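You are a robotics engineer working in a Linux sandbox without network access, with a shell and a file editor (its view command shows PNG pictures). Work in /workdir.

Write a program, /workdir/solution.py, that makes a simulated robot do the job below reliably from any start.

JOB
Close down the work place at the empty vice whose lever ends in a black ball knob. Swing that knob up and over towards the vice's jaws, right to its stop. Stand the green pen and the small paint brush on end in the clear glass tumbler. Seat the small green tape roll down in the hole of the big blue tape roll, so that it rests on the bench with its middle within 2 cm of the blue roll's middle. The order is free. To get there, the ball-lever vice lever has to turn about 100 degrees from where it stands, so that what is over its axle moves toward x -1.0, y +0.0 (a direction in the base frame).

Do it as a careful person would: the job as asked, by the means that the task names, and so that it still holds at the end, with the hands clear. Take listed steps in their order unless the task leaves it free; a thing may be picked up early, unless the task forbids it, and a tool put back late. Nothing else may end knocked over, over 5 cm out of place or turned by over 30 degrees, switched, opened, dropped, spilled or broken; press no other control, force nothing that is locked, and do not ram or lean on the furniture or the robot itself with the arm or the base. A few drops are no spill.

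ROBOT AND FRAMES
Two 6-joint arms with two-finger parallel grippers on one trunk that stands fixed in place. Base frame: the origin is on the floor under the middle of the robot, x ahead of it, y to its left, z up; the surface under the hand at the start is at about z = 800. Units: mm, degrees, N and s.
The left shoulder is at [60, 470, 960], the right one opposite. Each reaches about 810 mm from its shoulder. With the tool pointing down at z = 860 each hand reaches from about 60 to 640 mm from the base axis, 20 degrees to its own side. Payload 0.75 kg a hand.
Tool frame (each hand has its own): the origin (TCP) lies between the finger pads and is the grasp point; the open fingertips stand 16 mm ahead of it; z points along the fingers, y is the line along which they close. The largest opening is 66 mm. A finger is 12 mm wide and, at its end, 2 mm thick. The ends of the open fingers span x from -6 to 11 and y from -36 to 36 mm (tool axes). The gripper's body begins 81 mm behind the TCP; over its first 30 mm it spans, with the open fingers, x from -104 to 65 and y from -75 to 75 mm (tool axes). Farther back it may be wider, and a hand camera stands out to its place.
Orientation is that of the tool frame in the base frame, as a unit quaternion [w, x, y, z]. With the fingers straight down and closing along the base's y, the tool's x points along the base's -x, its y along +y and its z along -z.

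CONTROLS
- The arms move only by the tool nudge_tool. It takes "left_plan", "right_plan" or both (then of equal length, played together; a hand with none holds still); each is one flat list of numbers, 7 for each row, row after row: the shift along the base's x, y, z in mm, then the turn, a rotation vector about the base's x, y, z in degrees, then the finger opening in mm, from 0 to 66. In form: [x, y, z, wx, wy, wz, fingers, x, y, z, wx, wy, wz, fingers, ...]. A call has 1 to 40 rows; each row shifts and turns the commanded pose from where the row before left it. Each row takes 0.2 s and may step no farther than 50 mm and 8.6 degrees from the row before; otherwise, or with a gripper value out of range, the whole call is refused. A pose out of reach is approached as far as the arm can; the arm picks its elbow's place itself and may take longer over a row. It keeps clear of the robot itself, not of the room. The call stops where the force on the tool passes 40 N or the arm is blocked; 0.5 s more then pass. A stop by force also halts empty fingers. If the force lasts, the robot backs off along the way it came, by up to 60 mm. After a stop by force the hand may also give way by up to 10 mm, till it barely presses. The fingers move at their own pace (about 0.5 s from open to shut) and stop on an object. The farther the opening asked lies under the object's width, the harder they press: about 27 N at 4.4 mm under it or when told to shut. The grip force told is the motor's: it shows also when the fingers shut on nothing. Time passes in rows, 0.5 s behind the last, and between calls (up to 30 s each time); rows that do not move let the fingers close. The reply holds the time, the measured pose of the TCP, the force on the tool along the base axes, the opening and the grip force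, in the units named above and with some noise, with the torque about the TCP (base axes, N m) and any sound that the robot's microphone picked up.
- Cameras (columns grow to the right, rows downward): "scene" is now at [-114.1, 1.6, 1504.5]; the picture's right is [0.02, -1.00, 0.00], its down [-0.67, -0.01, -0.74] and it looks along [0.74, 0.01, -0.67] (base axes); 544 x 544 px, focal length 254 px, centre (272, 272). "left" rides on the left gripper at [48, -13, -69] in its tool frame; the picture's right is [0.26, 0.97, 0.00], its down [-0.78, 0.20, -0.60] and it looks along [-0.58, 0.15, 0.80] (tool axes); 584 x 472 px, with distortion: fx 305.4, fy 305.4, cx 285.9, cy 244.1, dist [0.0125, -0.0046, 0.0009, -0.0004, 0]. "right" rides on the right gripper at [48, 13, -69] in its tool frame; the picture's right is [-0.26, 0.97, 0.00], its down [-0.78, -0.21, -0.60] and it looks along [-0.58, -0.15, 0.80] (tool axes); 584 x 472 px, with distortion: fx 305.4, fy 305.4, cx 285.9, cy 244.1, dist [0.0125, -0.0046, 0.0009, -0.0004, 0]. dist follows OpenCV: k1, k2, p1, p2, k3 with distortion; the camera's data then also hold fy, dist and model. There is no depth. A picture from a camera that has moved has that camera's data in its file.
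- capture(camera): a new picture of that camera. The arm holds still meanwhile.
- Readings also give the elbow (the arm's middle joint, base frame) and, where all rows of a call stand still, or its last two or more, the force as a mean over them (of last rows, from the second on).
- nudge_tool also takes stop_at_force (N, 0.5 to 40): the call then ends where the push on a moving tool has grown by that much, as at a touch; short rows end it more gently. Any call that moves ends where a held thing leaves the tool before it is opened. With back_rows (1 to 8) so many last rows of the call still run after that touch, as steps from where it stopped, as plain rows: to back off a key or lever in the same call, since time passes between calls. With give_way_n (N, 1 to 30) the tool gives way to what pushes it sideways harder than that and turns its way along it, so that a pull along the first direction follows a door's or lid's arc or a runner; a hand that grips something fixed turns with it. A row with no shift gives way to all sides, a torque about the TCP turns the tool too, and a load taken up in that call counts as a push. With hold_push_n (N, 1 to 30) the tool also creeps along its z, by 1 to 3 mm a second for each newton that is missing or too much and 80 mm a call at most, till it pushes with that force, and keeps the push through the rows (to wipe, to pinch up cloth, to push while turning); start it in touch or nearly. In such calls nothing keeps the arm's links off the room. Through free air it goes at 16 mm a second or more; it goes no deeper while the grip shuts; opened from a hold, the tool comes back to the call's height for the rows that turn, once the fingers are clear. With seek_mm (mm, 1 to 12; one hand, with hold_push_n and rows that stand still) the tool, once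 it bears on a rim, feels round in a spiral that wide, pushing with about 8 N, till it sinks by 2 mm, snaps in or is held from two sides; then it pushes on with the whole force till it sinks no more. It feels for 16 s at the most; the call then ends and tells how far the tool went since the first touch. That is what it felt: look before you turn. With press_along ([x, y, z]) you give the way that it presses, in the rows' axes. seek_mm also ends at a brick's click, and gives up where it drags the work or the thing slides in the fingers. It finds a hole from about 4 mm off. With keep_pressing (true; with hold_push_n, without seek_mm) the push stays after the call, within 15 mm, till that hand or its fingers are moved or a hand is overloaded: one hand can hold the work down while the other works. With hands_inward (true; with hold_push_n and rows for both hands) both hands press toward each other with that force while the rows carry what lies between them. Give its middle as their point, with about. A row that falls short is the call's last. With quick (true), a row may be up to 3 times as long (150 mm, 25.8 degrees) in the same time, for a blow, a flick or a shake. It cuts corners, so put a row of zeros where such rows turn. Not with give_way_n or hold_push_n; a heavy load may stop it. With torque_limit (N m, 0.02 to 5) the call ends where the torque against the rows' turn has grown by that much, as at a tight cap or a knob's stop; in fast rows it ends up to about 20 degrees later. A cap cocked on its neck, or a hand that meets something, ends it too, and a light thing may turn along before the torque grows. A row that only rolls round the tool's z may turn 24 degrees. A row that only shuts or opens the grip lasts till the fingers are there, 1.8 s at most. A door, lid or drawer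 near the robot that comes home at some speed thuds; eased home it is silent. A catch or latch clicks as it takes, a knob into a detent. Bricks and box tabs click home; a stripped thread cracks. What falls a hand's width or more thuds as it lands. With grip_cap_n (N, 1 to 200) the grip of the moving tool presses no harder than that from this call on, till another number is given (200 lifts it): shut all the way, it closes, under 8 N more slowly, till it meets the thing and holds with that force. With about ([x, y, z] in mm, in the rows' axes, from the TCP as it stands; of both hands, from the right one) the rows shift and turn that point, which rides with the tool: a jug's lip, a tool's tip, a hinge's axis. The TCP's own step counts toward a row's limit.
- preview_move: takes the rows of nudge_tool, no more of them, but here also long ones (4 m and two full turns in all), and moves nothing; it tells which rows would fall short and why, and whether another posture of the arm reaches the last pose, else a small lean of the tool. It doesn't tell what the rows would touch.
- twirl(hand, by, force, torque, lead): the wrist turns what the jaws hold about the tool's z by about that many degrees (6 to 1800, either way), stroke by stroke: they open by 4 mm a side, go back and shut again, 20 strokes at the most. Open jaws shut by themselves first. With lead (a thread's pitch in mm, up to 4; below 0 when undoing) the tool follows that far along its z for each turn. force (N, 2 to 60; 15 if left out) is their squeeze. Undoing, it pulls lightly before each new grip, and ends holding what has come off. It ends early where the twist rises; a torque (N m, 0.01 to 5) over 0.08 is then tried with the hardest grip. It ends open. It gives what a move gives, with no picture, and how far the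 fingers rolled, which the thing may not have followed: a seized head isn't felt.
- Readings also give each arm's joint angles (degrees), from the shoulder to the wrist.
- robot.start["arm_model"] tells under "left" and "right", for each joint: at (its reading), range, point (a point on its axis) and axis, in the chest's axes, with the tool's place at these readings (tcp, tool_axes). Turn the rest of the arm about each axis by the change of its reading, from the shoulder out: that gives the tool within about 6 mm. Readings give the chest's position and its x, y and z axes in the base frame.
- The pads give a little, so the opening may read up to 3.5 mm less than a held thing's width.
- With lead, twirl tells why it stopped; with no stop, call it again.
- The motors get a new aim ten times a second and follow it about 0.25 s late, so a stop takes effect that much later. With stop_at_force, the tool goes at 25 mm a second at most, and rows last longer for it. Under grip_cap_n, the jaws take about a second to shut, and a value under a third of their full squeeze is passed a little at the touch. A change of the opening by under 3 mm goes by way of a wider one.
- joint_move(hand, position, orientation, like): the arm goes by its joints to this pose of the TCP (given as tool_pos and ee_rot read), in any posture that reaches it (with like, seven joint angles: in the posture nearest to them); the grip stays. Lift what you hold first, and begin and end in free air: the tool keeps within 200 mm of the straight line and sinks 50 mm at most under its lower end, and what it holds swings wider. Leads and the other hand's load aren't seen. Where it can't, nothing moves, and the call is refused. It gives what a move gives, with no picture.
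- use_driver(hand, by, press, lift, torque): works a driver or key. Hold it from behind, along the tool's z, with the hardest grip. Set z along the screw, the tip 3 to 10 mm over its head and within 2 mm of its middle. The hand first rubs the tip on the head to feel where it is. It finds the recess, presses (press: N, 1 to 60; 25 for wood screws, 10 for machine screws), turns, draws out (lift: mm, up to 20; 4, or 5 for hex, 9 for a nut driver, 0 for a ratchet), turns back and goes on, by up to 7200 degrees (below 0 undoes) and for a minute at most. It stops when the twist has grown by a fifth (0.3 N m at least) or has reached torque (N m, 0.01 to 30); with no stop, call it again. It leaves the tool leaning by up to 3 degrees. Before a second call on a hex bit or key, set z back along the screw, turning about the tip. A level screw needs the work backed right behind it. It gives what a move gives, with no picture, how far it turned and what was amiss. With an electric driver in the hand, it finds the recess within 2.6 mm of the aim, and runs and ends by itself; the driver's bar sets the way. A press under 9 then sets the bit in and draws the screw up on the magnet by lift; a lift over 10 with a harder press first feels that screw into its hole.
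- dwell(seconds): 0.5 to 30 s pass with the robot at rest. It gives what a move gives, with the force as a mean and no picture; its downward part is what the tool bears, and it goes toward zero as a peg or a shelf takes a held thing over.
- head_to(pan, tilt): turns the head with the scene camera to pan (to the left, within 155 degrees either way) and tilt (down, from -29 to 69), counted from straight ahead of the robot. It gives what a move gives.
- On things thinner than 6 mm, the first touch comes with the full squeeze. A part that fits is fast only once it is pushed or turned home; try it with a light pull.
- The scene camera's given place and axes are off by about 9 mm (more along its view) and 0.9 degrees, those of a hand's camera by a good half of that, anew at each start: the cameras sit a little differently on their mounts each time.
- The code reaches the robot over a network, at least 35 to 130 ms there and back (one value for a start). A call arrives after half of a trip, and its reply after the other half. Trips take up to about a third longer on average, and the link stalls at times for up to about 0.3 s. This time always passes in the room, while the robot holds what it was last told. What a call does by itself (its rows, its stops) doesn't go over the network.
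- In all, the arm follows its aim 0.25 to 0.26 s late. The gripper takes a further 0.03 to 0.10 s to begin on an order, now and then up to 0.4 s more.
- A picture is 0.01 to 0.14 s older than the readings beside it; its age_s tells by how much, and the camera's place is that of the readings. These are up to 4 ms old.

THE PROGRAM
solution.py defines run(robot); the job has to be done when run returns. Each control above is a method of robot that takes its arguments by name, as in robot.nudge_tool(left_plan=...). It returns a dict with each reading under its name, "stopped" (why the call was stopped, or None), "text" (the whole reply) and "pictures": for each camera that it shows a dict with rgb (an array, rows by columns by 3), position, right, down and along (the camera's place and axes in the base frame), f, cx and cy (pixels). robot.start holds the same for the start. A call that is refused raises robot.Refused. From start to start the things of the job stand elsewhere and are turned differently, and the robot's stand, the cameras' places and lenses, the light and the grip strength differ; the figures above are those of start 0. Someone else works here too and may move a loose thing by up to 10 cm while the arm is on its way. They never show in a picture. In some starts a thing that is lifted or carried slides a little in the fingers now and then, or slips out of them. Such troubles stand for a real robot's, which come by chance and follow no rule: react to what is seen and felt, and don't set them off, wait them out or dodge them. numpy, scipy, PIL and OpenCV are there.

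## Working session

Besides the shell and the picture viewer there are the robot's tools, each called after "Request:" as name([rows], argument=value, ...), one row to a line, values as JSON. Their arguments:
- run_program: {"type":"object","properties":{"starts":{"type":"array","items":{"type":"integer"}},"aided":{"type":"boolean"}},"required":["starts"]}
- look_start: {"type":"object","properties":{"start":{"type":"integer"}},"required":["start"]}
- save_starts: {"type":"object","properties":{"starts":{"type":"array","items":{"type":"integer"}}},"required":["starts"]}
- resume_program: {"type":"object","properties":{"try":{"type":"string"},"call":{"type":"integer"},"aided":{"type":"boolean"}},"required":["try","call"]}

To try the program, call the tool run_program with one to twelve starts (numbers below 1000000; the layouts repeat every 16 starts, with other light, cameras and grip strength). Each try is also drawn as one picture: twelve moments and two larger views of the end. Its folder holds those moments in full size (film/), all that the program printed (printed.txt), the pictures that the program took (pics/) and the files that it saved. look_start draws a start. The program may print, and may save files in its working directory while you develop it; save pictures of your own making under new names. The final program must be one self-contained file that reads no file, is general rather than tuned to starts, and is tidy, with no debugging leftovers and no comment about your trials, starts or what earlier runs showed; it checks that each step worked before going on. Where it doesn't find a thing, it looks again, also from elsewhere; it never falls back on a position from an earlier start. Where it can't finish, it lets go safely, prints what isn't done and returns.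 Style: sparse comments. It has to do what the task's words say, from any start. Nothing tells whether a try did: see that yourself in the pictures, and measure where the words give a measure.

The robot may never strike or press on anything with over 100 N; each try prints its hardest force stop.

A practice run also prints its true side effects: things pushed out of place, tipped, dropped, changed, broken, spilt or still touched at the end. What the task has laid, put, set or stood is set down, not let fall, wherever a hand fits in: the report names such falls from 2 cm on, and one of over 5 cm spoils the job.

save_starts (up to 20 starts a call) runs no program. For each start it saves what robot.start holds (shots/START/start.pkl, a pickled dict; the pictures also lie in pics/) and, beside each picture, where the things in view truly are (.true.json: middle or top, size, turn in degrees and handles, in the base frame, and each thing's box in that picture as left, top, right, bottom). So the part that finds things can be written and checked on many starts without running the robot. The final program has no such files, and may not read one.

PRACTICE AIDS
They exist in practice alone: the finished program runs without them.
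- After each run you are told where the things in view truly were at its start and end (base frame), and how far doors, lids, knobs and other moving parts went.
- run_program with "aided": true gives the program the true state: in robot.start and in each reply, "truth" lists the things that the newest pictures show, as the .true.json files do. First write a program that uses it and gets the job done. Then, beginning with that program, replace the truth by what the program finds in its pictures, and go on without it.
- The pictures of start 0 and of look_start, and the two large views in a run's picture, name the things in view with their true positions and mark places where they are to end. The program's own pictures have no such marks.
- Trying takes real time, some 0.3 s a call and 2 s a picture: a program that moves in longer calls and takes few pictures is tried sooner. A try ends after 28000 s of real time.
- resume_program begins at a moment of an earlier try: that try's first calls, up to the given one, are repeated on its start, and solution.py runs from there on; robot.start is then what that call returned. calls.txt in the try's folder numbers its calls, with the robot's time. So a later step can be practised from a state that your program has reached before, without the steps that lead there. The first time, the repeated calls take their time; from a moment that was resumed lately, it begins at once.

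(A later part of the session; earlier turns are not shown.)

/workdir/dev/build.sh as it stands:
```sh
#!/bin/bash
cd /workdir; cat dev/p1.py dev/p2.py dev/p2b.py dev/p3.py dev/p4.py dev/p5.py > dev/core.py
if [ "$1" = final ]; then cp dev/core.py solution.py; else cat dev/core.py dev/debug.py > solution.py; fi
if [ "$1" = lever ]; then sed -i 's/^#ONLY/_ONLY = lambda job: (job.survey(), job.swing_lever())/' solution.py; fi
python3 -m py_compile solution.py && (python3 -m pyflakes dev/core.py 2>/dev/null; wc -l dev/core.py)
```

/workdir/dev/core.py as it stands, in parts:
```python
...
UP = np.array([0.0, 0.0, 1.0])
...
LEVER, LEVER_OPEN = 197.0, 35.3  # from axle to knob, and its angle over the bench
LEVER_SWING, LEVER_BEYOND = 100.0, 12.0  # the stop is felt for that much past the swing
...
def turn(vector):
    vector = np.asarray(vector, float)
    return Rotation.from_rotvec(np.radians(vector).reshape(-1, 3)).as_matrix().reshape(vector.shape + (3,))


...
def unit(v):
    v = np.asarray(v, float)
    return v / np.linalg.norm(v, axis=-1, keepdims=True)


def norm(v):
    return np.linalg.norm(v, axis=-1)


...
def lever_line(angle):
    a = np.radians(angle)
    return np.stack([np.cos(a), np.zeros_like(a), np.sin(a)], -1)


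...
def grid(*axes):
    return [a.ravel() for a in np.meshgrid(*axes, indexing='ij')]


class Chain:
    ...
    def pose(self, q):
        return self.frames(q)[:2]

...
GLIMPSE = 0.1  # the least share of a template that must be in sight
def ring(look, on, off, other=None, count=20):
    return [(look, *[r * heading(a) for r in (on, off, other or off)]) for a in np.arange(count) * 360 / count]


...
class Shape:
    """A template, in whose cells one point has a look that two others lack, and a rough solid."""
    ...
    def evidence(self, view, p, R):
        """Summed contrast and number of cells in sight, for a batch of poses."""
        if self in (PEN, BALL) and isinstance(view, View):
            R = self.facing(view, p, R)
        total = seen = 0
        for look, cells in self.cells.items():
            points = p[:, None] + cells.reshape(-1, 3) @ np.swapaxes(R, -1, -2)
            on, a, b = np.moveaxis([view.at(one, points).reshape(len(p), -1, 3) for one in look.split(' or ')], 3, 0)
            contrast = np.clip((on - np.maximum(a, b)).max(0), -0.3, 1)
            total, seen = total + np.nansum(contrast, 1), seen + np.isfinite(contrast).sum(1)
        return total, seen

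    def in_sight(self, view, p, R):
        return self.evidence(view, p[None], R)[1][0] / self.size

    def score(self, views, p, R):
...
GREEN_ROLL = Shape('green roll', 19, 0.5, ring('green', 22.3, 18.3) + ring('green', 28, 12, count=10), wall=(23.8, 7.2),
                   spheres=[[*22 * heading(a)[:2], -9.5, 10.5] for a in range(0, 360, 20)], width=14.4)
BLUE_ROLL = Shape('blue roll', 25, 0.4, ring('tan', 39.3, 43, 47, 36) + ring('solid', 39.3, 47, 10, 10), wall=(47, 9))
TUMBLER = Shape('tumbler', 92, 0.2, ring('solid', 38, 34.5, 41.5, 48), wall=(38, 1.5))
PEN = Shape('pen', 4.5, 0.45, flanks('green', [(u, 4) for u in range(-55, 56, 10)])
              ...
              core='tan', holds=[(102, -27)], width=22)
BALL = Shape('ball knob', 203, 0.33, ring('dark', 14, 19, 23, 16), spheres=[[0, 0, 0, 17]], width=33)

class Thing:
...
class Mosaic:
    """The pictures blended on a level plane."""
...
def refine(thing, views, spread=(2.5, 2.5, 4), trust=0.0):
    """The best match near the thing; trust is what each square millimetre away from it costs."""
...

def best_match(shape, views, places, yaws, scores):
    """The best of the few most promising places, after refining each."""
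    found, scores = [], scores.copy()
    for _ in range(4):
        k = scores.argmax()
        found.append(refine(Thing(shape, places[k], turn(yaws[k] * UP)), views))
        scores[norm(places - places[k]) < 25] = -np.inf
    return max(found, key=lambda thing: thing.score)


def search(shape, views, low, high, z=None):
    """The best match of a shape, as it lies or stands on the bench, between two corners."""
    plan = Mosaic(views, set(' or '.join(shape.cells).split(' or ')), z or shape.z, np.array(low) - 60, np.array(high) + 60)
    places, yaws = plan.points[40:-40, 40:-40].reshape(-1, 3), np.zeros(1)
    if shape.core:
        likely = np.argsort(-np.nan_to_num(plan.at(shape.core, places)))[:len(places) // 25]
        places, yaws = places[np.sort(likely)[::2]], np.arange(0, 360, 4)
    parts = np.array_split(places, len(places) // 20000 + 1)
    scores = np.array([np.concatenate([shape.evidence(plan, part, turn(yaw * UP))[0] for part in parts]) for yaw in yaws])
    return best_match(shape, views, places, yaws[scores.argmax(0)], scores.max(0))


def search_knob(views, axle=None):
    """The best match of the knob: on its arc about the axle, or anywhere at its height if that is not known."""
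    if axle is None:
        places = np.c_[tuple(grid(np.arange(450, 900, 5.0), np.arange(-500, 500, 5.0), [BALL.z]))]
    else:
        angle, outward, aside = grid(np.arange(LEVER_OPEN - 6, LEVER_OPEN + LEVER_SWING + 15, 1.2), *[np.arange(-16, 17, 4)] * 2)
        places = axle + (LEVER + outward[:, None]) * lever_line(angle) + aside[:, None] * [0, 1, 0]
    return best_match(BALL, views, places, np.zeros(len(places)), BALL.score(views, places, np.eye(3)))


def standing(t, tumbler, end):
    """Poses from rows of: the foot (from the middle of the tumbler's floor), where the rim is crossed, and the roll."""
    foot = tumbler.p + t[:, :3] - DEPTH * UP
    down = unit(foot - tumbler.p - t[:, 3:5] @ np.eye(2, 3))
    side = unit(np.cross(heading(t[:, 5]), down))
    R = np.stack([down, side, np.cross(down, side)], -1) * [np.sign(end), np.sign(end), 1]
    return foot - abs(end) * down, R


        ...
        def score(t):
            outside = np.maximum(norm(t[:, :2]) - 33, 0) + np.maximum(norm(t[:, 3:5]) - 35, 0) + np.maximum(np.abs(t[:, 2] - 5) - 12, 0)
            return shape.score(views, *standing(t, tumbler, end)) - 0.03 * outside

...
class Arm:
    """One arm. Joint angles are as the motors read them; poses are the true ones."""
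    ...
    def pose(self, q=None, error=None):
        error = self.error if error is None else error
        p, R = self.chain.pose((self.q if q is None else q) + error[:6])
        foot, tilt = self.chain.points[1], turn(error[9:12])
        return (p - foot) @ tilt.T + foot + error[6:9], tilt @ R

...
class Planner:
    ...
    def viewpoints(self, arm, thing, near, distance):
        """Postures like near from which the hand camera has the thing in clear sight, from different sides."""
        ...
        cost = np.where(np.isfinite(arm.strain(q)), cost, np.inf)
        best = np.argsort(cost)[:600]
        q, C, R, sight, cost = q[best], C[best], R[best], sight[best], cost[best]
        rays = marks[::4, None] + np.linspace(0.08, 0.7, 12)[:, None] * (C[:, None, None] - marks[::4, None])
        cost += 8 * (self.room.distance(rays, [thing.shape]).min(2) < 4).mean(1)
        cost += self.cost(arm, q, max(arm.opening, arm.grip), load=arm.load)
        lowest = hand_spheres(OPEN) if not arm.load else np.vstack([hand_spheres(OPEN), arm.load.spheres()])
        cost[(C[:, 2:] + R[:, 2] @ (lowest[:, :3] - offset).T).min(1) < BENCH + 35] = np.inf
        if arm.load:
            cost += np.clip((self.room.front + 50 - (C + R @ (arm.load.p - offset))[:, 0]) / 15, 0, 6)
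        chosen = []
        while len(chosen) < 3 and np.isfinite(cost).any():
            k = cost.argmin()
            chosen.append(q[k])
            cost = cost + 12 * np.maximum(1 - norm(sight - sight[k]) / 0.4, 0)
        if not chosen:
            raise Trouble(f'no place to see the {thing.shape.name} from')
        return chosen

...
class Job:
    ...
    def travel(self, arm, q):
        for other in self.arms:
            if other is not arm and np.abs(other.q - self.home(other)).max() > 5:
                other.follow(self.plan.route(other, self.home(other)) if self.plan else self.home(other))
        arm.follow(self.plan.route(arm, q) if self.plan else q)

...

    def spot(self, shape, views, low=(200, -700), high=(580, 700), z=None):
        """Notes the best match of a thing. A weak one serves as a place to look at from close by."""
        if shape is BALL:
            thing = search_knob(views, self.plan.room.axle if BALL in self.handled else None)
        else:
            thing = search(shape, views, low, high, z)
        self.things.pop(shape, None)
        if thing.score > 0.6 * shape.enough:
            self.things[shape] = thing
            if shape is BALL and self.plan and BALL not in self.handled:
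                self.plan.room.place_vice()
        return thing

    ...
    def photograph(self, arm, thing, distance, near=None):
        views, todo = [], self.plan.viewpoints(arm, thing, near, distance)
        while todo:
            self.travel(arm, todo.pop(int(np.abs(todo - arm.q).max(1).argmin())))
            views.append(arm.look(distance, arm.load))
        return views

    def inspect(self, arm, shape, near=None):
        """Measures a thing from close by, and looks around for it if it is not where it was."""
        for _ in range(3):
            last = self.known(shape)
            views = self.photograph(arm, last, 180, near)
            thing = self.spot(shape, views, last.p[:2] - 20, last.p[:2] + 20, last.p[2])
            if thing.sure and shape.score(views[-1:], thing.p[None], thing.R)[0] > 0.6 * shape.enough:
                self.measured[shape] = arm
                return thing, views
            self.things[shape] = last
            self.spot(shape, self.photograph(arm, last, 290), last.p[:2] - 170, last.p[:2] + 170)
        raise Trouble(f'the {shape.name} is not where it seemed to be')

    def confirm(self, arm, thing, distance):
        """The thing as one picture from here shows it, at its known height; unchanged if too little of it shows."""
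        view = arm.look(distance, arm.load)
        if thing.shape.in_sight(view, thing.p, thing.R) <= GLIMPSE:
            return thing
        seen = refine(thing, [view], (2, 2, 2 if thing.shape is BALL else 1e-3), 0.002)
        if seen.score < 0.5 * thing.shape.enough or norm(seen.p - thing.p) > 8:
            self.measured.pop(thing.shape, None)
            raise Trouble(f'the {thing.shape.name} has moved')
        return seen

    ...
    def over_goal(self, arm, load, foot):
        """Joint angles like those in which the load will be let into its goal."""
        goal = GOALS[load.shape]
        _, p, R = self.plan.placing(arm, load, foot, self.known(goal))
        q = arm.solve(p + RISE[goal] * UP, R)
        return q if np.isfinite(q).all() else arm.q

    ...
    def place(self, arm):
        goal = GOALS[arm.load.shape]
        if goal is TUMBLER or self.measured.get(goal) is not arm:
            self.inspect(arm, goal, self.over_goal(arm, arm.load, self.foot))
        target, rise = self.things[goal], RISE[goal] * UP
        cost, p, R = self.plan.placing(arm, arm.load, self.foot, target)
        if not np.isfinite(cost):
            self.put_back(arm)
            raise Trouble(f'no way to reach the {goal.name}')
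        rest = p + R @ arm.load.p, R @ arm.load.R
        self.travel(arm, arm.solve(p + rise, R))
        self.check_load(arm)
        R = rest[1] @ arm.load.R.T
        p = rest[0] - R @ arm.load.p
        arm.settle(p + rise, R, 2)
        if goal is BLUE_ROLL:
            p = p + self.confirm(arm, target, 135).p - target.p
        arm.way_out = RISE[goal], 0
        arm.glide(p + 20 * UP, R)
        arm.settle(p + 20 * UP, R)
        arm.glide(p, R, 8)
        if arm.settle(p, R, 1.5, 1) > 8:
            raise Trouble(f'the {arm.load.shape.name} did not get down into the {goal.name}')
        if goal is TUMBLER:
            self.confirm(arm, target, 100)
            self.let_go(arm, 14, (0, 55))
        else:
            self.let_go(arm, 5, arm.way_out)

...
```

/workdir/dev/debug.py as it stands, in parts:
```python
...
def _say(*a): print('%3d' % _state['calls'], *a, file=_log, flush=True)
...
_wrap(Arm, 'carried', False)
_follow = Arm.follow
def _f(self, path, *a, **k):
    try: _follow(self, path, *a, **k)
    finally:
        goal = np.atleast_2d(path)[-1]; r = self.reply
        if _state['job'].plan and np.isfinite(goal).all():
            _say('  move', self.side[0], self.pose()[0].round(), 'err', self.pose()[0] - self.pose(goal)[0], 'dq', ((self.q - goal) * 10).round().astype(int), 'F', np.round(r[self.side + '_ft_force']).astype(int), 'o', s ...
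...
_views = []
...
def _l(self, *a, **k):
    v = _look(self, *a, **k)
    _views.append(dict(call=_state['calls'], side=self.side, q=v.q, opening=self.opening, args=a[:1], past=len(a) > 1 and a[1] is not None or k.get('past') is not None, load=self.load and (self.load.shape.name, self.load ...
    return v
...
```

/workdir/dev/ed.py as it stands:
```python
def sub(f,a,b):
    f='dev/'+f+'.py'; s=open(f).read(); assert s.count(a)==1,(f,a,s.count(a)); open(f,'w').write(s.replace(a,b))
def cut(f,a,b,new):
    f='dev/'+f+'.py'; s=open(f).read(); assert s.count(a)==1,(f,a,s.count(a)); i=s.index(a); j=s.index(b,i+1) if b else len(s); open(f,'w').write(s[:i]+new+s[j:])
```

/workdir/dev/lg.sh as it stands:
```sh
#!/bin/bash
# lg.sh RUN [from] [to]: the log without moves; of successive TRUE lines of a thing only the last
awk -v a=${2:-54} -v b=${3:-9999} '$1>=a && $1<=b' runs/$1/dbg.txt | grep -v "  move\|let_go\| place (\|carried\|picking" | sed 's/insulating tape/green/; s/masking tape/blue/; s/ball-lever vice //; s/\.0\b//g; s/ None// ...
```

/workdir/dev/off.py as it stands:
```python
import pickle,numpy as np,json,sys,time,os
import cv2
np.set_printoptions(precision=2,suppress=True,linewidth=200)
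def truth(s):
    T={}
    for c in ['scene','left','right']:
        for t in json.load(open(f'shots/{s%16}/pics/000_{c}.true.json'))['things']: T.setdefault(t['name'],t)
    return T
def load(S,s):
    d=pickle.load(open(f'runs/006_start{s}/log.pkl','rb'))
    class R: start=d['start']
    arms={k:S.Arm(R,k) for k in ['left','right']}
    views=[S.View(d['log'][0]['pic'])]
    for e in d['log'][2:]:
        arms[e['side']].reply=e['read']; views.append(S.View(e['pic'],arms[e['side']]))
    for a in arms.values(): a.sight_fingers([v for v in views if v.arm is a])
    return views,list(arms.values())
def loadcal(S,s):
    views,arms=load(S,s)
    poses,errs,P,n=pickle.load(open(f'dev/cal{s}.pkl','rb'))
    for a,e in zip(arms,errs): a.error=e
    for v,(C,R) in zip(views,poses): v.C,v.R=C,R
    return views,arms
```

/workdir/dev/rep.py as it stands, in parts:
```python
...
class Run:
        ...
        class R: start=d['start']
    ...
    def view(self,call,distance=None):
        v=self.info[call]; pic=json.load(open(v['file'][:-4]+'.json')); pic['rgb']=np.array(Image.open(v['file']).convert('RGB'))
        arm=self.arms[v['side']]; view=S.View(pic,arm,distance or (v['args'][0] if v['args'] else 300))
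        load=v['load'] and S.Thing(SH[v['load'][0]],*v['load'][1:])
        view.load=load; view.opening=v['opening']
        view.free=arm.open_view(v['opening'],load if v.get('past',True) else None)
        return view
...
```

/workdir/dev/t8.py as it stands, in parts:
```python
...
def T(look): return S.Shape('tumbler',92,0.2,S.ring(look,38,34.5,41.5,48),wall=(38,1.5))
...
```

View /workdir/dev/a.png

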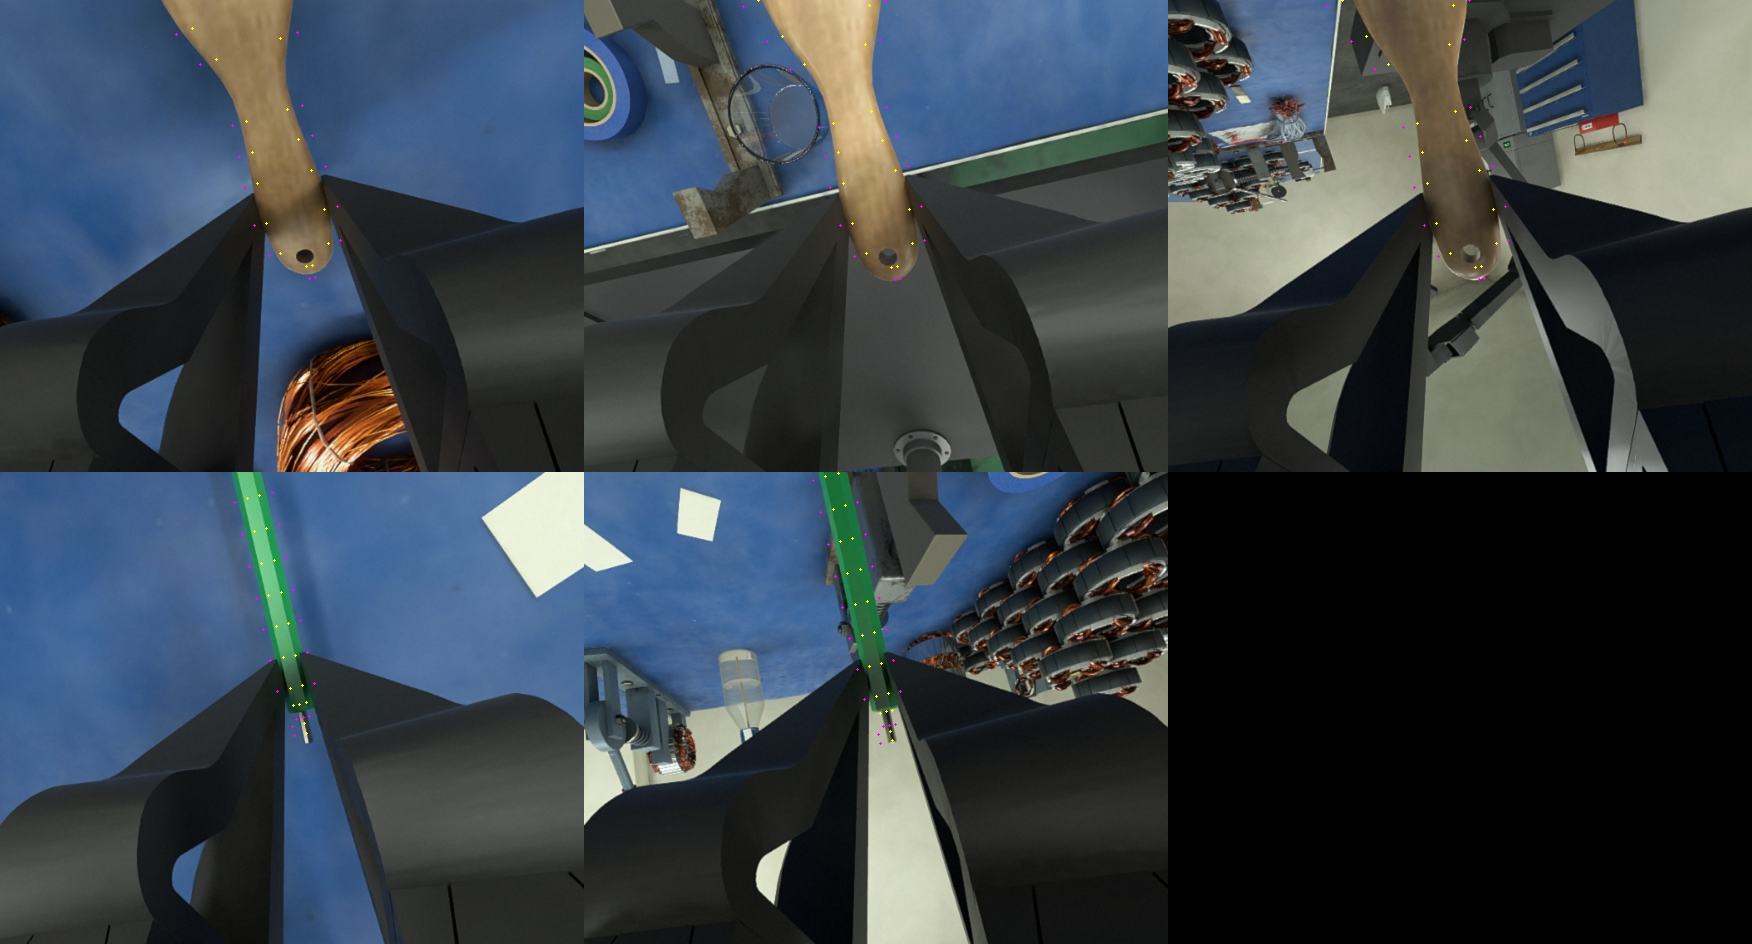

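```bash
cd /workdir
python3 - <<'E'
import sys; sys.path.insert(0,'dev')
from ed import *
sub('p2b',"TUMBLER = Shape('tumbler', 92, 0.2, ring('solid', 38, 34.5, 41.5, 48)","TUMBLER = Shape('tumbler', 92, 0.3, ring('solid or shade', 38, 34.5, 41.5, 48)")
sub('p2b','''            on, a, b = np.moveaxis([view''','''            if self is TUMBLER and isinstance(view, View):
                rim = points[:, ::3]
                aside = 3.5 * unit(np.cross(np.cross(UP, rim - p[:, None]), rim - view.C))
                points = np.stack([rim, rim + aside, rim - aside], 2)
            on, a, b = np.moveaxis([view''')
cut('p2b','def best_match','def search(','''def best_match(shape, views, places, yaws, scores):
    """The best of the few most promising places, after refining each. A sure match shows in two views at least."""
    found, scores = [], scores.copy()
    for _ in range(4):
        k = scores.argmax()
        thing = refine(Thing(shape, places[k], turn(yaws[k] * UP)), views)
        second = np.sort([0] + [shape.score([v], thing.p[None], thing.R)[0] for v in views])[-2]
        found.append(Thing(shape, thing.p, thing.R, min(thing.score, max(1.6 * second, 0.7 * shape.enough))))
        scores[norm(places - places[k]) < 25] = -np.inf
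    return max(found, key=lambda thing: thing.score)


''')
cut('p2b','def search_knob','def standing','''def search_knob(views, axle):
    """The best match of the knob on its arc."""
    angle, outward, aside = grid(np.arange(LEVER_OPEN - 6, LEVER_OPEN + LEVER_SWING + 15, 1.2), *[np.arange(-16, 17, 4)] * 2)
    places = axle + (LEVER + outward[:, None]) * lever_line(angle) + aside[:, None] * [0, 1, 0]
    return best_match(BALL, views, places, np.zeros(len(places)), BALL.score(views, places, np.eye(3)))


''')
sub('p2b','''    plan = Mosaic(views, set(''','''    if shape is BALL:
        places = np.c_[tuple(grid(*[np.arange(a, b, 5.0) for a, b in zip(low, high)], [z or shape.z]))]
        return best_match(shape, views, places, np.zeros(len(places)), shape.score(views, places, np.eye(3)))
    plan = Mosaic(views, set(''')
cut('p5','    def spot(self','        self.things.pop(shape, None)','''    def spot(self, shape, views, near=None, reach=0):
        """Notes the best match of a thing. A weak one serves as a place to look at from close by."""
        if shape is BALL and BALL in self.handled:
            thing = search_knob(views, self.plan.room.axle)
        elif near is None:
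            thing = search(shape, views, *(((450, -500), (900, 500)) if shape is BALL else ((200, -700), (600, 700))))
        else:
            thing = search(shape, views, near[:2] - reach, near[:2] + reach, near[2])
''')
sub('p5',"self.spot(shape, views, last.p[:2] - 20, last.p[:2] + 20, last.p[2])","self.spot(shape, views, last.p, 20)")
sub('p5',"self.spot(shape, self.photograph(arm, last, 290), last.p[:2] - 170, last.p[:2] + 170)","self.spot(shape, self.photograph(arm, last, 290), np.r_[last.p[:2], shape.z], 30 if shape is BALL else 170)")
sub('p5',"[0] > 0.6 * shape.enough:\n                self.measured","[0] > 0.4 * shape.enough:\n                self.measured")
sub('p5','''        if goal is TUMBLER or self.measured.get(goal) is not arm:
            self.inspect(arm, goal, self.over_goal(arm, arm.load, self.foot))
''','''        near = self.over_goal(arm, arm.load, self.foot)
        if self.measured.get(goal) is not arm:
            self.inspect(arm, goal, near)
        elif goal is TUMBLER:
            self.travel(arm, self.plan.viewpoints(arm, self.things[goal], near, 180)[0])
            self.things[goal] = self.confirm(arm, self.things[goal], 180)
''')
sub('p4','''        if arm.load:
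            cost +=''','''        if arm.load:
            cost += 4 * np.abs(np.cross(R @ arm.load.R[:, 0], UP)).max(1) * bool(arm.load.shape.holds)
            cost +=''')
sub('p4',"np.abs(np.cross(R @ arm.load.R[:, 0], UP)).max(1)","norm((R @ arm.load.R[:, 0])[:, :2])")
sub('debug','''    _views.append(dict(''','''    _views.append(dict(truth=dict(_state['truth']), ''')
sub('debug','''        if _state['job'].plan and''','''        name = self.load and _NAMES.get(self.load.shape.name)
        if name in _state['truth'] and _state.get('fit'):
            Rf, tf = _state['fit']; p, R = self.pose(); d = R.T @ (Rf @ np.array(_state['truth'][name][0]) + tf - p) - [0, 0, 11]
            m = self.load.p + self.load.R[:, 0] * {'brush': 25, 'pen': 5}.get(self.load.shape.name, 0) - [0, 0, 11] - (self.load.R[:, 2] * 9.5 if self.load.shape is GREEN_ROLL else 0)
            _say('  HAND', self.load.shape.name, 'true', d.round(), 'pitch %.0f len %.0f' % (np.degrees(np.arctan2(d[2], d[0])), norm(d)), 'model pitch %.0f len %.0f' % (np.degrees(np.arctan2(m[2], m[0])), norm(m)))
        if _state['job'].plan and''')
sub('debug','''_follow = Arm.follow''','''_NAMES = {'green roll': 'insulating tape', 'blue roll': 'masking tape', 'tumbler': 'tumbler', 'pen': 'green pen', 'brush': 'paint brush'}
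_survey = Job.survey
def _sv(self):
    _survey(self); T = _state['truth']
    pairs = [(T[_NAMES[s.name]][0][:2], (t.p + t.R[:, 0] * {'brush': 25, 'pen': 5}.get(s.name, 0))[:2]) for s, t in self.things.items() if _NAMES.get(s.name) in T]
    if len(pairs) > 2:
        a, b = np.array(pairs).transpose(1, 0, 2); A, B = a - a.mean(0), b - b.mean(0)
        Rf = turn(np.degrees(np.arctan2((A[:, 0] * B[:, 1] - A[:, 1] * B[:, 0]).sum(), (A * B).sum())) * UP)
        _state['fit'] = Rf, np.r_[b.mean(0) - Rf[:2, :2] @ a.mean(0), 0]
Job.survey = _sv
_follow = Arm.follow''')
E
dev/build.sh; sed -i "s/^V=.*/V=[S.TUMBLER]/" dev/t8.py; export OMP_NUM_THREADS=1; python3 dev/t8.py a > /tmp/a.txt & python3 dev/t8.py b | awk '{printf "%s:%s ", $2, $NF}'; wait; echo; awk '{printf "%s ", $NF}' /tmp/a.txt
```

```text
1349 dev/core.py
98:0.85/0.33 123:0.92/0.53 139:0.76/0.21 160:0.69/0.30 177:0.67/0.21 99:0.87/0.38 121:0.75/0.22 137:0.76/0.34 156:0.57/0.16 170:0.70/0.21 96:0.54/0.32 121:0.34/0.21 127:0.30/0.24 133:0.42/0.31 139:0.56/0.19 145:0.34/0.30 151:0.30/0.21 157:0.40/0.22 174:0.52/0.19 195:0.55/0.17 209:0.55/0.21 
0.68/0.26 0.59/0.18 0.65/0.23 0.71/0.22 0.61/0.16 0.61/0.21 0.75/0.26 0.64/0.23 0.79/0.20 0.68/0.17 0.70/0.17 0.61/0.17 
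```

```bash
cd /workdir && cat > dev/t9.py <<'E'
from rep import *
from off import loadcal
import re
V={'dark':S.ring('dark',14,19,23,16),'shade':S.ring('shade',14,19,23,16),'both':S.ring('dark',14,19,23,16)+S.ring('shade',14,19,23,16),'both+':S.ring('dark',14,19,23,16)+S.ring('shade',14,19,23,16)+S.ring('dark',7,19,23,8)}
def use(k):
    sh=S.Shape('ball knob',203,0.33,V[k]); S.BALL.cells,S.BALL.size=sh.cells,sh.size
def false(views,p,lo,hi):
    places=np.c_[tuple(S.grid(*[np.arange(a,b,5.) for a,b in zip(lo,hi)],[1003.]))]; places=places[S.norm(places-p)>35]
    return S.best_match(S.BALL,views,places,np.zeros(len(places)),S.BALL.score(views,places,np.eye(3))).score
if sys.argv[1]=='a':
  for s in range(1,13):
    views,arms=loadcal(S,s); use('dark'); t=S.search(S.BALL,views,(600,-300),(800,300))
    print(s,*['%.2f/%.2f'%(S.refine(t,views).score,false(views,t.p,(450,-500),(900,500))) for k in V for _ in [use(k)]])
else:
  for run,c,p in (('012_start3',244,[732.5,125,1002.9]),('012_start3',271,[417.9,119.1,1010.6]),('012_start8',222,[733.9,108.3,1005.8]),('011_start3',60,[728.4,126.5,1006.3])):
    r=Run(run); p=np.array(p); views=[r.view(k) for k in (c-4,c-2,c)]
    print(run,c,*['%s %.2f/%.2f'%(t.p.round(),t.score,false(views,p,p[:2]-120,p[:2]+120)) for k in V for _ in [use(k)] for t in [S.refine(S.Thing(S.BALL,p),views)]])
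  r=Run('012_start3'); v=r.view(247)
  print(*['%s %.2f'%(t.p.round(),t.score) for k in V for _ in [use(k)] for t in [S.refine(S.Thing(S.BALL,np.array([732.5,125,1002.9])),[v],(2,2,2),0.002)]])
E
export OMP_NUM_THREADS=1; python3 dev/t9.py a > /tmp/a.txt & python3 dev/t9.py b; wait; cat /tmp/a.txt
```

```text
012_start3 244 [ 733.  125. 1003.] 0.48/0.23 [ 729.  125. 1006.] 0.91/0.91 [ 732.  125. 1004.] 0.68/0.38 [ 733.  125. 1003.] 0.64/0.61
012_start3 271 [ 418.  119. 1011.] 0.46/0.23 [ 418.  119. 1013.] 0.69/0.23 [ 418.  119. 1011.] 0.56/0.23 [ 418.  119. 1011.] 0.53/0.23
012_start8 222 [ 734.  108. 1006.] 0.51/0.11 [ 734.  108. 1006.] 0.82/0.29 [ 733.  108. 1006.] 0.66/0.27 [ 734.  108. 1006.] 0.62/0.30
011_start3 60 [ 728.  126. 1006.] 0.52/0.23 [ 729.  125. 1006.] 0.86/0.23 [ 729.  125. 1006.] 0.68/0.23 [ 729.  125. 1006.] 0.66/0.33
[ 733.  127. 1004.] 0.25 [ 731.  126. 1006.] 0.83 [ 733.  125. 1004.] 0.52 [ 733.  125. 1004.] 0.50
1 0.49/0.25 0.81/0.59 0.63/0.40 0.63/0.36
2 0.47/0.26 0.79/0.57 0.61/0.38 0.58/0.37
3 0.46/0.26 0.80/0.63 0.62/0.42 0.61/0.38
4 0.51/0.28 0.78/0.55 0.63/0.40 0.62/0.36
5 0.46/0.25 0.81/0.59 0.62/0.41 0.59/0.38
6 0.45/0.26 0.78/0.56 0.60/0.43 0.59/0.39
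7 0.53/0.26 0.79/0.55 0.64/0.38 0.63/0.37
8 0.41/0.25 0.80/0.59 0.60/0.43 0.58/0.39
9 0.39/0.24 0.73/0.50 0.55/0.33 0.54/0.33
10 0.48/0.29 0.77/0.59 0.62/0.41 0.60/0.37
11 0.47/0.27 0.76/0.60 0.61/0.43 0.59/0.40
12 0.46/0.27 0.74/0.58 0.60/0.42 0.58/0.38
```

```bash
cd /workdir && python3 - <<'E'
import sys; sys.path.insert(0,'dev')
from ed import *
sub('p2b',"203, 0.33, ring('dark', 14, 19, 23, 16),","203, 0.44, ring('dark', 14, 19, 23, 16) + ring('shade', 14, 19, 23, 16),")
sub('p5',"self.spot(shape, views, last.p, 20)","self.spot(shape, views, last.p, 45)")
sub('p5',"30 if shape is BALL else 170","45 if shape is BALL else 170")
sub('p5','''        if thing.shape.in_sight(view, thing.p, thing.R) <= GLIMPSE:
''','''        share = thing.shape.in_sight(view, thing.p, thing.R)
        if share <= GLIMPSE:
''')
sub('p5',"seen.score < 0.5 * thing.shape.enough or","seen.score < (0.4 + 0.4 * share) * thing.shape.enough or")
E
dev/build.sh
```

```text
1350 dev/core.py
```

Request:
run_program(starts=[0,1,2,4,6,7], aided=true)

```text
start 0: the program ran to its end; ended at 431 s after 255 calls; force stops 0; side effects: none; picture: runs/013_start0/film.png
truly, at the start (base frame, mm): ball-lever vice lever middle [620.0, 113.0, 924.0], turned to 100.0 degrees (shut 0.0, open 100.0); green pen middle [420.0, -163.0, 804.0], turned 174.0 degrees; tumbler middle [423.0, -9.0, 846.0], turned 10.0 degrees; paint brush middle [245.0, -313.0, 806.0], turned -104.0 degrees; insulating tape middle [290.0, 371.0, 809.0], turned -49.0 degrees; slotted stator middle [391.0, -610.0, 908.0], turned -117.0 degrees; ball-lever vice jaw middle [433.0, 113.0, 879.0], slid to -12.0 (shut -14.0, open 2.0); insulation slip middle [394.0, 165.0, 800.0], turned 170.0 degrees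; slotted stator middle [395.0, -610.0, 836.0], turned -170.0 degrees; masking tape middle [422.0, 290.0, 812.0], turned -180.0 degrees; wound stator middle [478.0, 408.0, 898.0], turned -179.0 degrees; wound stator middle [522.0, 409.0, 935.0], turned 91.0 degrees; wound stator middle [566.0, 408.0, 972.0], turned -90.0 degrees; wound stator middle [434.0, 409.0, 861.0], turned 179.0 degrees; wound stator middle [390.0, 408.0, 824.0], turned -89.0 degrees; wound stator middle [522.0, 409.0, 861.0], turned 178.0 degrees
truly, at the end (base frame, mm): ball-lever vice lever middle [526.0, 113.0, 925.0], turned to -6.0 degrees (shut 0.0, open 100.0); green pen middle [417.0, 2.0, 869.0], turned 128.0 degrees; tumbler middle [423.0, -9.0, 846.0], turned 10.0 degrees; paint brush middle [459.0, -116.0, 805.0], turned 160.0 degrees; insulating tape middle [425.0, 291.0, 809.0], turned 8.0 degrees; slotted stator middle [391.0, -610.0, 908.0], turned -117.0 degrees; wound stator middle [471.0, 500.0, 898.0], turned -88.0 degrees; wound stator middle [514.0, 500.0, 935.0], turned 179.0 degrees; wound stator middle [427.0, 499.0, 861.0], turned -91.0 degrees; wound stator middle [478.0, 408.0, 898.0], turned -179.0 degrees; wound stator middle [434.0, 409.0, 861.0], turned 179.0 degrees; wound stator middle [522.0, 409.0, 935.0], turned 91.0 degrees; wound stator middle [558.0, 500.0, 972.0], turned -92.0 degrees; wound stator middle [383.0, 500.0, 824.0], turned -90.0 degrees; wound stator middle [390.0, 408.0, 824.0], turned -89.0 degrees; wound stator middle [566.0, 408.0, 972.0], turned -90.0 degrees
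truly, parts that move: ball-lever vice lever turns from 0 (shut) to 100 (open) degrees: 100 at the start, -6 to 100 on the way, -6 at the end; ball-lever vice jaw slides from -14 (shut) to 2 (open) mm: -12 at the start, -12 to 0.7 on the way, 0.7 at the end; spray trigger turns from 0 (shut) to 20 (open) degrees: -0 at the start, -0 to -0 on the way, -0 at the end
the brush is not in the hand
the right arm stopped: stopped in row 10 (right hand): the held thing left the tool; the commanded pose is now the measured one
the right arm stopped: stopped in row 23 (right hand): the held thing left the tool; the commanded pose is now the measured one
no way to reach the brush
no way to reach the brush
Not done: the brush into the tumbler

start 1: the program ran to its end; ended at 559 s after 325 calls; force stops 2, the hardest at 40 N; side effects: none; picture: runs/013_start1/film.png
truly, at the start (base frame, mm): ball-lever vice lever middle [620.0, 113.0, 924.0], turned to 100.0 degrees (shut 0.0, open 100.0); green pen middle [414.0, -138.0, 804.0], turned -136.0 degrees; tumbler middle [295.0, -107.0, 846.0], turned 64.0 degrees; paint brush middle [357.0, -306.0, 806.0], turned 27.0 degrees; insulating tape middle [300.0, 316.0, 809.0], turned 7.0 degrees; ball-lever vice jaw middle [433.0, 113.0, 879.0], slid to -12.0 (shut -14.0, open 2.0); masking tape middle [283.0, 203.0, 812.0], turned -180.0 degrees; insulation slip middle [394.0, 165.0, 800.0], turned 170.0 degrees; wound stator middle [478.0, 408.0, 898.0], turned -179.0 degrees; wound stator middle [522.0, 409.0, 935.0], turned 91.0 degrees; wound stator middle [566.0, 408.0, 972.0], turned -90.0 degrees; wound stator middle [434.0, 409.0, 861.0], turned 179.0 degrees; wound stator middle [390.0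, 408.0, 824.0], turned -89.0 degrees; wound stator middle [522.0, 409.0, 861.0], turned 178.0 degrees; wound stator middle [566.0, 407.0, 898.0], turned 90.0 degrees; insulation slip middle [509.0, -36.0, 800.0], turned 160.0 degrees
truly, at the end (base frame, mm): ball-lever vice lever middle [526.0, 113.0, 925.0], turned to -6.0 degrees (shut 0.0, open 100.0); green pen middle [412.0, -139.0, 804.0], turned -137.0 degrees; tumbler middle [296.0, -162.0, 846.0], turned 64.0 degrees; paint brush middle [319.0, -178.0, 889.0], turned 147.0 degrees; insulating tape middle [285.0, 200.0, 809.0], turned 141.0 degrees; slotted stator middle [391.0, -610.0, 908.0], turned -117.0 degrees; wound stator middle [471.0, 500.0, 898.0], turned -88.0 degrees; wound stator middle [514.0, 500.0, 935.0], turned 179.0 degrees; wound stator middle [427.0, 499.0, 861.0], turned -91.0 degrees; wound stator middle [478.0, 408.0, 898.0], turned -179.0 degrees; wound stator middle [434.0, 409.0, 861.0], turned 179.0 degrees; wound stator middle [522.0, 409.0, 935.0], turned 91.0 degrees; wound stator middle [558.0, 500.0, 972.0], turned -92.0 degrees; wound stator middle [383.0, 500.0, 824.0], turned -90.0 degrees; wound stator middle [390.0, 408.0, 824.0], turned -89.0 degrees; wound stator middle [566.0, 408.0, 972.0], turned -90.0 degrees
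truly, parts that move: ball-lever vice lever turns from 0 (shut) to 100 (open) degrees: 100 at the start, -6 to 100 on the way, -6 at the end; ball-lever vice jaw slides from -14 (shut) to 2 (open) mm: -12 at the start, -12 to 0.7 on the way, 0.7 at the end; spray trigger turns from 0 (shut) to 20 (open) degrees: -0 at the start, -0 to -0 on the way, -0 at the end; red-grip vice lever turns from 0 (shut) to 100 (open) degrees: -0.8 at the start, -0.8 to -0.8 on the way, -0.8 at the end
the tumbler has moved
the tumbler has moved
the tumbler has moved
the tumbler has moved
the tumbler has moved
the tumbler has moved
the left arm stopped: stopped in row 3 (left hand): the force on the tool passed its limit at 40 N (the readings are from after the stop); the commanded pose is now the measured one
the left arm stopped: stopped in row 3 (left hand): the force on the tool passed its limit at 40 N (the readings are from after the stop); the commanded pose is now the measured one
Not done: the pen into the tumbler

start 2: the program ran to its end; ended at 415 s after 235 calls; force stops 0; side effects: none; picture: runs/013_start2/film.png
truly, at the start (base frame, mm): ball-lever vice lever middle [620.0, -87.0, 924.0], turned to 100.0 degrees (shut 0.0, open 100.0); green pen middle [403.0, -250.0, 804.0], turned 102.0 degrees; tumbler middle [241.0, -240.0, 846.0], turned 91.0 degrees; paint brush middle [414.0, -374.0, 806.0], turned 171.0 degrees; insulating tape middle [261.0, 201.0, 809.0], turned 39.0 degrees; bare core middle [512.0, 536.0, 908.0], turned -167.0 degrees; ball-lever vice jaw middle [432.0, -87.0, 879.0], slid to -12.0 (shut -14.0, open 2.0); bare core middle [524.0, 439.0, 908.0], turned -104.0 degrees; wound stator middle [514.0, 300.0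, 935.0], turned 179.0 degrees; wound stator middle [471.0, 300.0, 898.0], turned -88.0 degrees; bare core middle [512.0, 537.0, 877.0], turned -110.0 degrees; bare core middle [522.0, 437.0, 877.0], turned -170.0 degrees; wound stator middle [558.0, 300.0, 972.0], turned -92.0 degrees; wound stator middle [427.0, 299.0, 861.0], turned -91.0 degrees; slot tamper middle [388.0, 519.0, 802.0], turned -90.0 degrees; bare core middle [602.0, 520.0, 939.0], turned -115.0 degrees
truly, at the end (base frame, mm): ball-lever vice lever middle [526.0, -87.0, 925.0], turned to -6.0 degrees (shut 0.0, open 100.0); green pen middle [247.0, -265.0, 873.0], turned 167.0 degrees; tumbler middle [241.0, -240.0, 846.0], turned 91.0 degrees; paint brush middle [228.0, -226.0, 876.0], turned -46.0 degrees; insulating tape middle [267.0, -9.0, 809.0], turned 37.0 degrees; bare core middle [512.0, 536.0, 908.0], turned -167.0 degrees; bare core middle [524.0, 439.0, 908.0], turned -104.0 degrees; slot tamper middle [388.0, 519.0, 802.0], turned -90.0 degrees; wound stator middle [471.0, 300.0, 898.0], turned -88.0 degrees; bare core middle [512.0, 537.0, 877.0], turned -110.0 degrees; wound stator middle [514.0, 300.0, 935.0], turned 179.0 degrees; wound stator middle [427.0, 299.0, 861.0], turned -91.0 degrees; bare core middle [522.0, 437.0, 877.0], turned -170.0 degrees; wound stator middle [558.0, 300.0, 972.0], turned -92.0 degrees; wound stator middle [383.0, 299.0, 824.0], turned -90.0 degrees; insulation slip middle [411.0, 386.0, 800.0], turned -155.0 degrees
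truly, parts that move: ball-lever vice lever turns from 0 (shut) to 100 (open) degrees: 100 at the start, -6 to 100 on the way, -6 at the end; ball-lever vice jaw slides from -14 (shut) to 2 (open) mm: -12 at the start, -12 to 0.7 on the way, 0.7 at the end; spray trigger turns from 0 (shut) to 20 (open) degrees: -0 at the start, -0 to -0 on the way, -0 at the end; red-grip vice lever turns from 0 (shut) to 100 (open) degrees: -0.8 at the start, -0.8 to -0.8 on the way, -0.8 at the end; red-grip vice jaw slides from -14 (shut) to 2 (open) mm: 0.1 at the start, 0.1 to 0.1 on the way, 0.1 at the end
the green roll has moved
the tumbler has moved
The work place is closed down.

start 4: the program ran to its end; ended at 618 s after 388 calls; force stops 5, the hardest at 40 N; side effects: none; picture: runs/013_start4/film.png
truly, at the start (base frame, mm): ball-lever vice lever middle [620.0, 113.0, 924.0], turned to 100.0 degrees (shut 0.0, open 100.0); green pen middle [443.0, -132.0, 804.0], turned 45.0 degrees; tumbler middle [312.0, -7.0, 846.0], turned 59.0 degrees; paint brush middle [263.0, -316.0, 806.0], turned -90.0 degrees; insulating tape middle [261.0, 397.0, 809.0], turned 166.0 degrees; slotted stator middle [391.0, -610.0, 908.0], turned -117.0 degrees; ball-lever vice jaw middle [433.0, 113.0, 879.0], slid to -12.0 (shut -14.0, open 2.0); slotted stator middle [395.0, -610.0, 836.0], turned -170.0 degrees; insulation slip middle [394.0, 165.0, 800.0], turned 170.0 degrees; masking tape middle [425.0, 253.0, 812.0], turned -180.0 degrees; wound stator middle [522.0, 409.0, 935.0], turned 91.0 degrees; wound stator middle [478.0, 408.0, 898.0], turned -179.0 degrees; wound stator middle [566.0, 408.0, 972.0], turned -90.0 degrees; wound stator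 middle [434.0, 409.0, 861.0], turned 179.0 degrees; wound stator middle [390.0, 408.0, 824.0], turned -89.0 degrees; wound stator middle [566.0, 407.0, 898.0], turned 90.0 degrees
truly, at the end (base frame, mm): ball-lever vice lever middle [613.0, 113.0, 932.0], turned to 89.7 degrees (shut 0.0, open 100.0); green pen middle [439.0, -135.0, 804.0], turned 45.0 degrees; tumbler middle [312.0, -7.0, 846.0], turned 59.0 degrees; paint brush middle [341.0, -7.0, 886.0], turned -179.0 degrees; insulating tape middle [423.0, 251.0, 809.0], turned -164.0 degrees; slotted stator middle [391.0, -610.0, 908.0], turned -117.0 degrees; wound stator middle [471.0, 500.0, 898.0], turned -88.0 degrees; wound stator middle [514.0, 500.0, 935.0], turned 179.0 degrees; wound stator middle [427.0, 499.0, 861.0], turned -91.0 degrees; wound stator middle [478.0, 408.0, 898.0], turned -179.0 degrees; wound stator middle [434.0, 409.0, 861.0], turned 179.0 degrees; wound stator middle [522.0, 409.0, 935.0], turned 91.0 degrees; wound stator middle [558.0, 500.0, 972.0], turned -92.0 degrees; wound stator middle [383.0, 500.0, 824.0], turned -90.0 degrees; wound stator middle [390.0, 408.0, 824.0], turned -89.0 degrees; wound stator middle [566.0, 408.0, 972.0], turned -90.0 degrees
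truly, parts that move: ball-lever vice lever turns from 0 (shut) to 100 (open) degrees: 100 at the start, 89.6 to 100 on the way, 89.7 at the end; ball-lever vice jaw slides from -14 (shut) to 2 (open) mm: -12 at the start, -12 to -10.8 on the way, -10.8 at the end; spray trigger turns from 0 (shut) to 20 (open) degrees: -0 at the start, -0 to -0 on the way, -0 at the end
the tumbler has moved
the tumbler is not where it seemed to be
the tumbler has moved
the tumbler is not where it seemed to be
the tumbler has moved
the left arm stopped: stopped in row 3 (left hand): the force on the tool passed its limit at 40 N (the readings are from after the stop); the commanded pose is now the measured one
the left arm stopped: stopped in row 3 (left hand): the force on the tool passed its limit at 40 N (the readings are from after the stop); the commanded pose is now the measured one
the left arm stopped: stopped in row 3 (left hand): the force on the tool passed its limit at 40 N (the readings are from after the stop); the commanded pose is now the measured one
the left arm stopped: stopped in row 4 (left hand): the force on the tool passed its limit at 40 N (the readings are from after the stop); the commanded pose is now the measured one
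the left arm stopped: stopped in row 3 (left hand): the force on the tool passed its limit at 40 N (the readings are from after the stop); the commanded pose is now the measured one
Not done: the pen into the tumbler; the lever to its stop

start 6: the program ran to its end; ended at 477 s after 273 calls; force stops 3, the hardest at 40 N; side effects: none; picture: runs/013_start6/film.png
truly, at the start (base frame, mm): ball-lever vice lever middle [620.0, 113.0, 924.0], turned to 100.0 degrees (shut 0.0, open 100.0); green pen middle [456.0, -143.0, 804.0], turned -69.0 degrees; tumbler middle [294.0, -15.0, 846.0], turned 39.0 degrees; paint brush middle [296.0, -332.0, 806.0], turned -66.0 degrees; insulating tape middle [249.0, 363.0, 809.0], turned -179.0 degrees; slotted stator middle [391.0, -610.0, 908.0], turned -117.0 degrees; ball-lever vice jaw middle [433.0, 113.0, 879.0], slid to -12.0 (shut -14.0, open 2.0); masking tape middle [343.0, 250.0, 812.0], turned -180.0 degrees; insulation slip middle [394.0, 165.0, 800.0], turned 170.0 degrees; slotted stator middle [395.0, -610.0, 836.0], turned -170.0 degrees; wound stator middle [522.0, 409.0, 935.0], turned 91.0 degrees; wound stator middle [478.0, 408.0, 898.0], turned -179.0 degrees; wound stator middle [566.0, 408.0, 972.0], turned -90.0 degrees; wound stator middle [434.0, 409.0, 861.0], turned 179.0 degrees; wound stator middle [390.0, 408.0, 824.0], turned -89.0 degrees; wound stator middle [522.0, 409.0, 861.0], turned 178.0 degrees
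truly, at the end (base frame, mm): ball-lever vice lever middle [526.0, 113.0, 925.0], turned to -6.0 degrees (shut 0.0, open 100.0); green pen middle [317.0, -34.0, 878.0], turned 23.0 degrees; tumbler middle [294.0, -15.0, 846.0], turned 39.0 degrees; paint brush middle [313.0, -14.0, 876.0], turned -177.0 degrees; insulating tape middle [341.0, 249.0, 809.0], turned -152.0 degrees; slotted stator middle [391.0, -610.0, 908.0], turned -117.0 degrees; wound stator middle [471.0, 500.0, 898.0], turned -88.0 degrees; wound stator middle [514.0, 500.0, 935.0], turned 179.0 degrees; wound stator middle [427.0, 499.0, 861.0], turned -91.0 degrees; wound stator middle [478.0, 408.0, 898.0], turned -179.0 degrees; wound stator middle [434.0, 409.0, 861.0], turned 179.0 degrees; wound stator middle [522.0, 409.0, 935.0], turned 91.0 degrees; wound stator middle [558.0, 500.0, 972.0], turned -92.0 degrees; wound stator middle [383.0, 500.0, 824.0], turned -90.0 degrees; wound stator middle [390.0, 408.0, 824.0], turned -89.0 degrees; wound stator middle [566.0, 408.0, 972.0], turned -90.0 degrees
truly, parts that move: ball-lever vice lever turns from 0 (shut) to 100 (open) degrees: 100 at the start, -6 to 100 on the way, -6 at the end; ball-lever vice jaw slides from -14 (shut) to 2 (open) mm: -12 at the start, -12 to 0.7 on the way, 0.7 at the end; red-grip vice lever turns from 0 (shut) to 100 (open) degrees: -0.8 at the start, -0.8 to -0.8 on the way, -0.8 at the end; spray trigger turns from 0 (shut) to 20 (open) degrees: -0 at the start, -0 to -0 on the way, -0 at the end
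the tumbler has moved
the left arm stopped: stopped in row 3 (left hand): the force on the tool passed its limit at 40 N (the readings are from after the stop); the commanded pose is now the measured one
the left arm stopped: stopped in row 3 (left hand): the force on the tool passed its limit at 40 N (the readings are from after the stop); the commanded pose is now the measured one
the left arm stopped: stopped in row 3 (left hand): the force on the tool passed its limit at 40 N (the readings are from after the stop); the commanded pose is now the measured one
The work place is closed down.

start 7: the program ran to its end; ended at 390 s after 231 calls; force stops 1, the hardest at 47 N; side effects: none; picture: runs/013_start7/film.png
truly, at the start (base frame, mm): ball-lever vice lever middle [620.0, 113.0, 924.0], turned to 100.0 degrees (shut 0.0, open 100.0); green pen middle [371.0, -144.0, 804.0], turned -15.0 degrees; tumbler middle [419.0, -40.0, 846.0], turned -33.0 degrees; paint brush middle [285.0, -234.0, 806.0], turned 23.0 degrees; insulating tape middle [257.0, 450.0, 809.0], turned -171.0 degrees; slotted stator middle [391.0, -610.0, 908.0], turned -117.0 degrees; ball-lever vice jaw middle [433.0, 113.0, 879.0], slid to -12.0 (shut -14.0, open 2.0); masking tape middle [329.0, 255.0, 812.0], turned -180.0 degrees; slotted stator middle [395.0, -610.0, 836.0], turned -170.0 degrees; insulation slip middle [394.0, 165.0, 800.0], turned 170.0 degrees; wound stator middle [478.0, 408.0, 898.0], turned -179.0 degrees; wound stator middle [522.0, 409.0, 935.0], turned 91.0 degrees; wound stator middle [434.0, 409.0, 861.0], turned 179.0 degrees; wound stator middle [566.0, 408.0, 972.0], turned -90.0 degrees; wound stator middle [390.0,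 408.0, 824.0], turned -89.0 degrees; wound stator middle [522.0, 409.0, 861.0], turned 178.0 degrees
truly, at the end (base frame, mm): ball-lever vice lever middle [526.0, 113.0, 925.0], turned to -6.0 degrees (shut 0.0, open 100.0); green pen middle [433.0, -17.0, 873.0], turned 173.0 degrees; tumbler middle [419.0, -40.0, 846.0], turned -33.0 degrees; paint brush middle [438.0, -38.0, 876.0], turned -175.0 degrees; insulating tape middle [327.0, 255.0, 809.0], turned -172.0 degrees; slotted stator middle [391.0, -610.0, 908.0], turned -117.0 degrees; wound stator middle [471.0, 500.0, 898.0], turned -88.0 degrees; wound stator middle [427.0, 499.0, 861.0], turned -91.0 degrees; wound stator middle [514.0, 500.0, 935.0], turned 179.0 degrees; wound stator middle [478.0, 408.0, 898.0], turned -179.0 degrees; wound stator middle [434.0, 409.0, 861.0], turned 179.0 degrees; wound stator middle [522.0, 409.0, 935.0], turned 91.0 degrees; wound stator middle [383.0, 500.0, 824.0], turned -90.0 degrees; wound stator middle [558.0, 500.0, 972.0], turned -92.0 degrees; wound stator middle [390.0, 408.0, 824.0], turned -89.0 degrees; wound stator middle [566.0, 408.0, 972.0], turned -90.0 degrees
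truly, parts that move: ball-lever vice lever turns from 0 (shut) to 100 (open) degrees: 100 at the start, -6 to 100 on the way, -6 at the end; ball-lever vice jaw slides from -14 (shut) to 2 (open) mm: -12 at the start, -12 to 0.7 on the way, 0.7 at the end; spray trigger turns from 0 (shut) to 20 (open) degrees: -0 at the start, -0 to -0 on the way, -0 at the end
the right arm stopped: stopped in row 1 (right hand): the force on the tool passed its limit at 47 N (the readings are from after the stop); the commanded pose is now the measured one
The work place is closed down.
```

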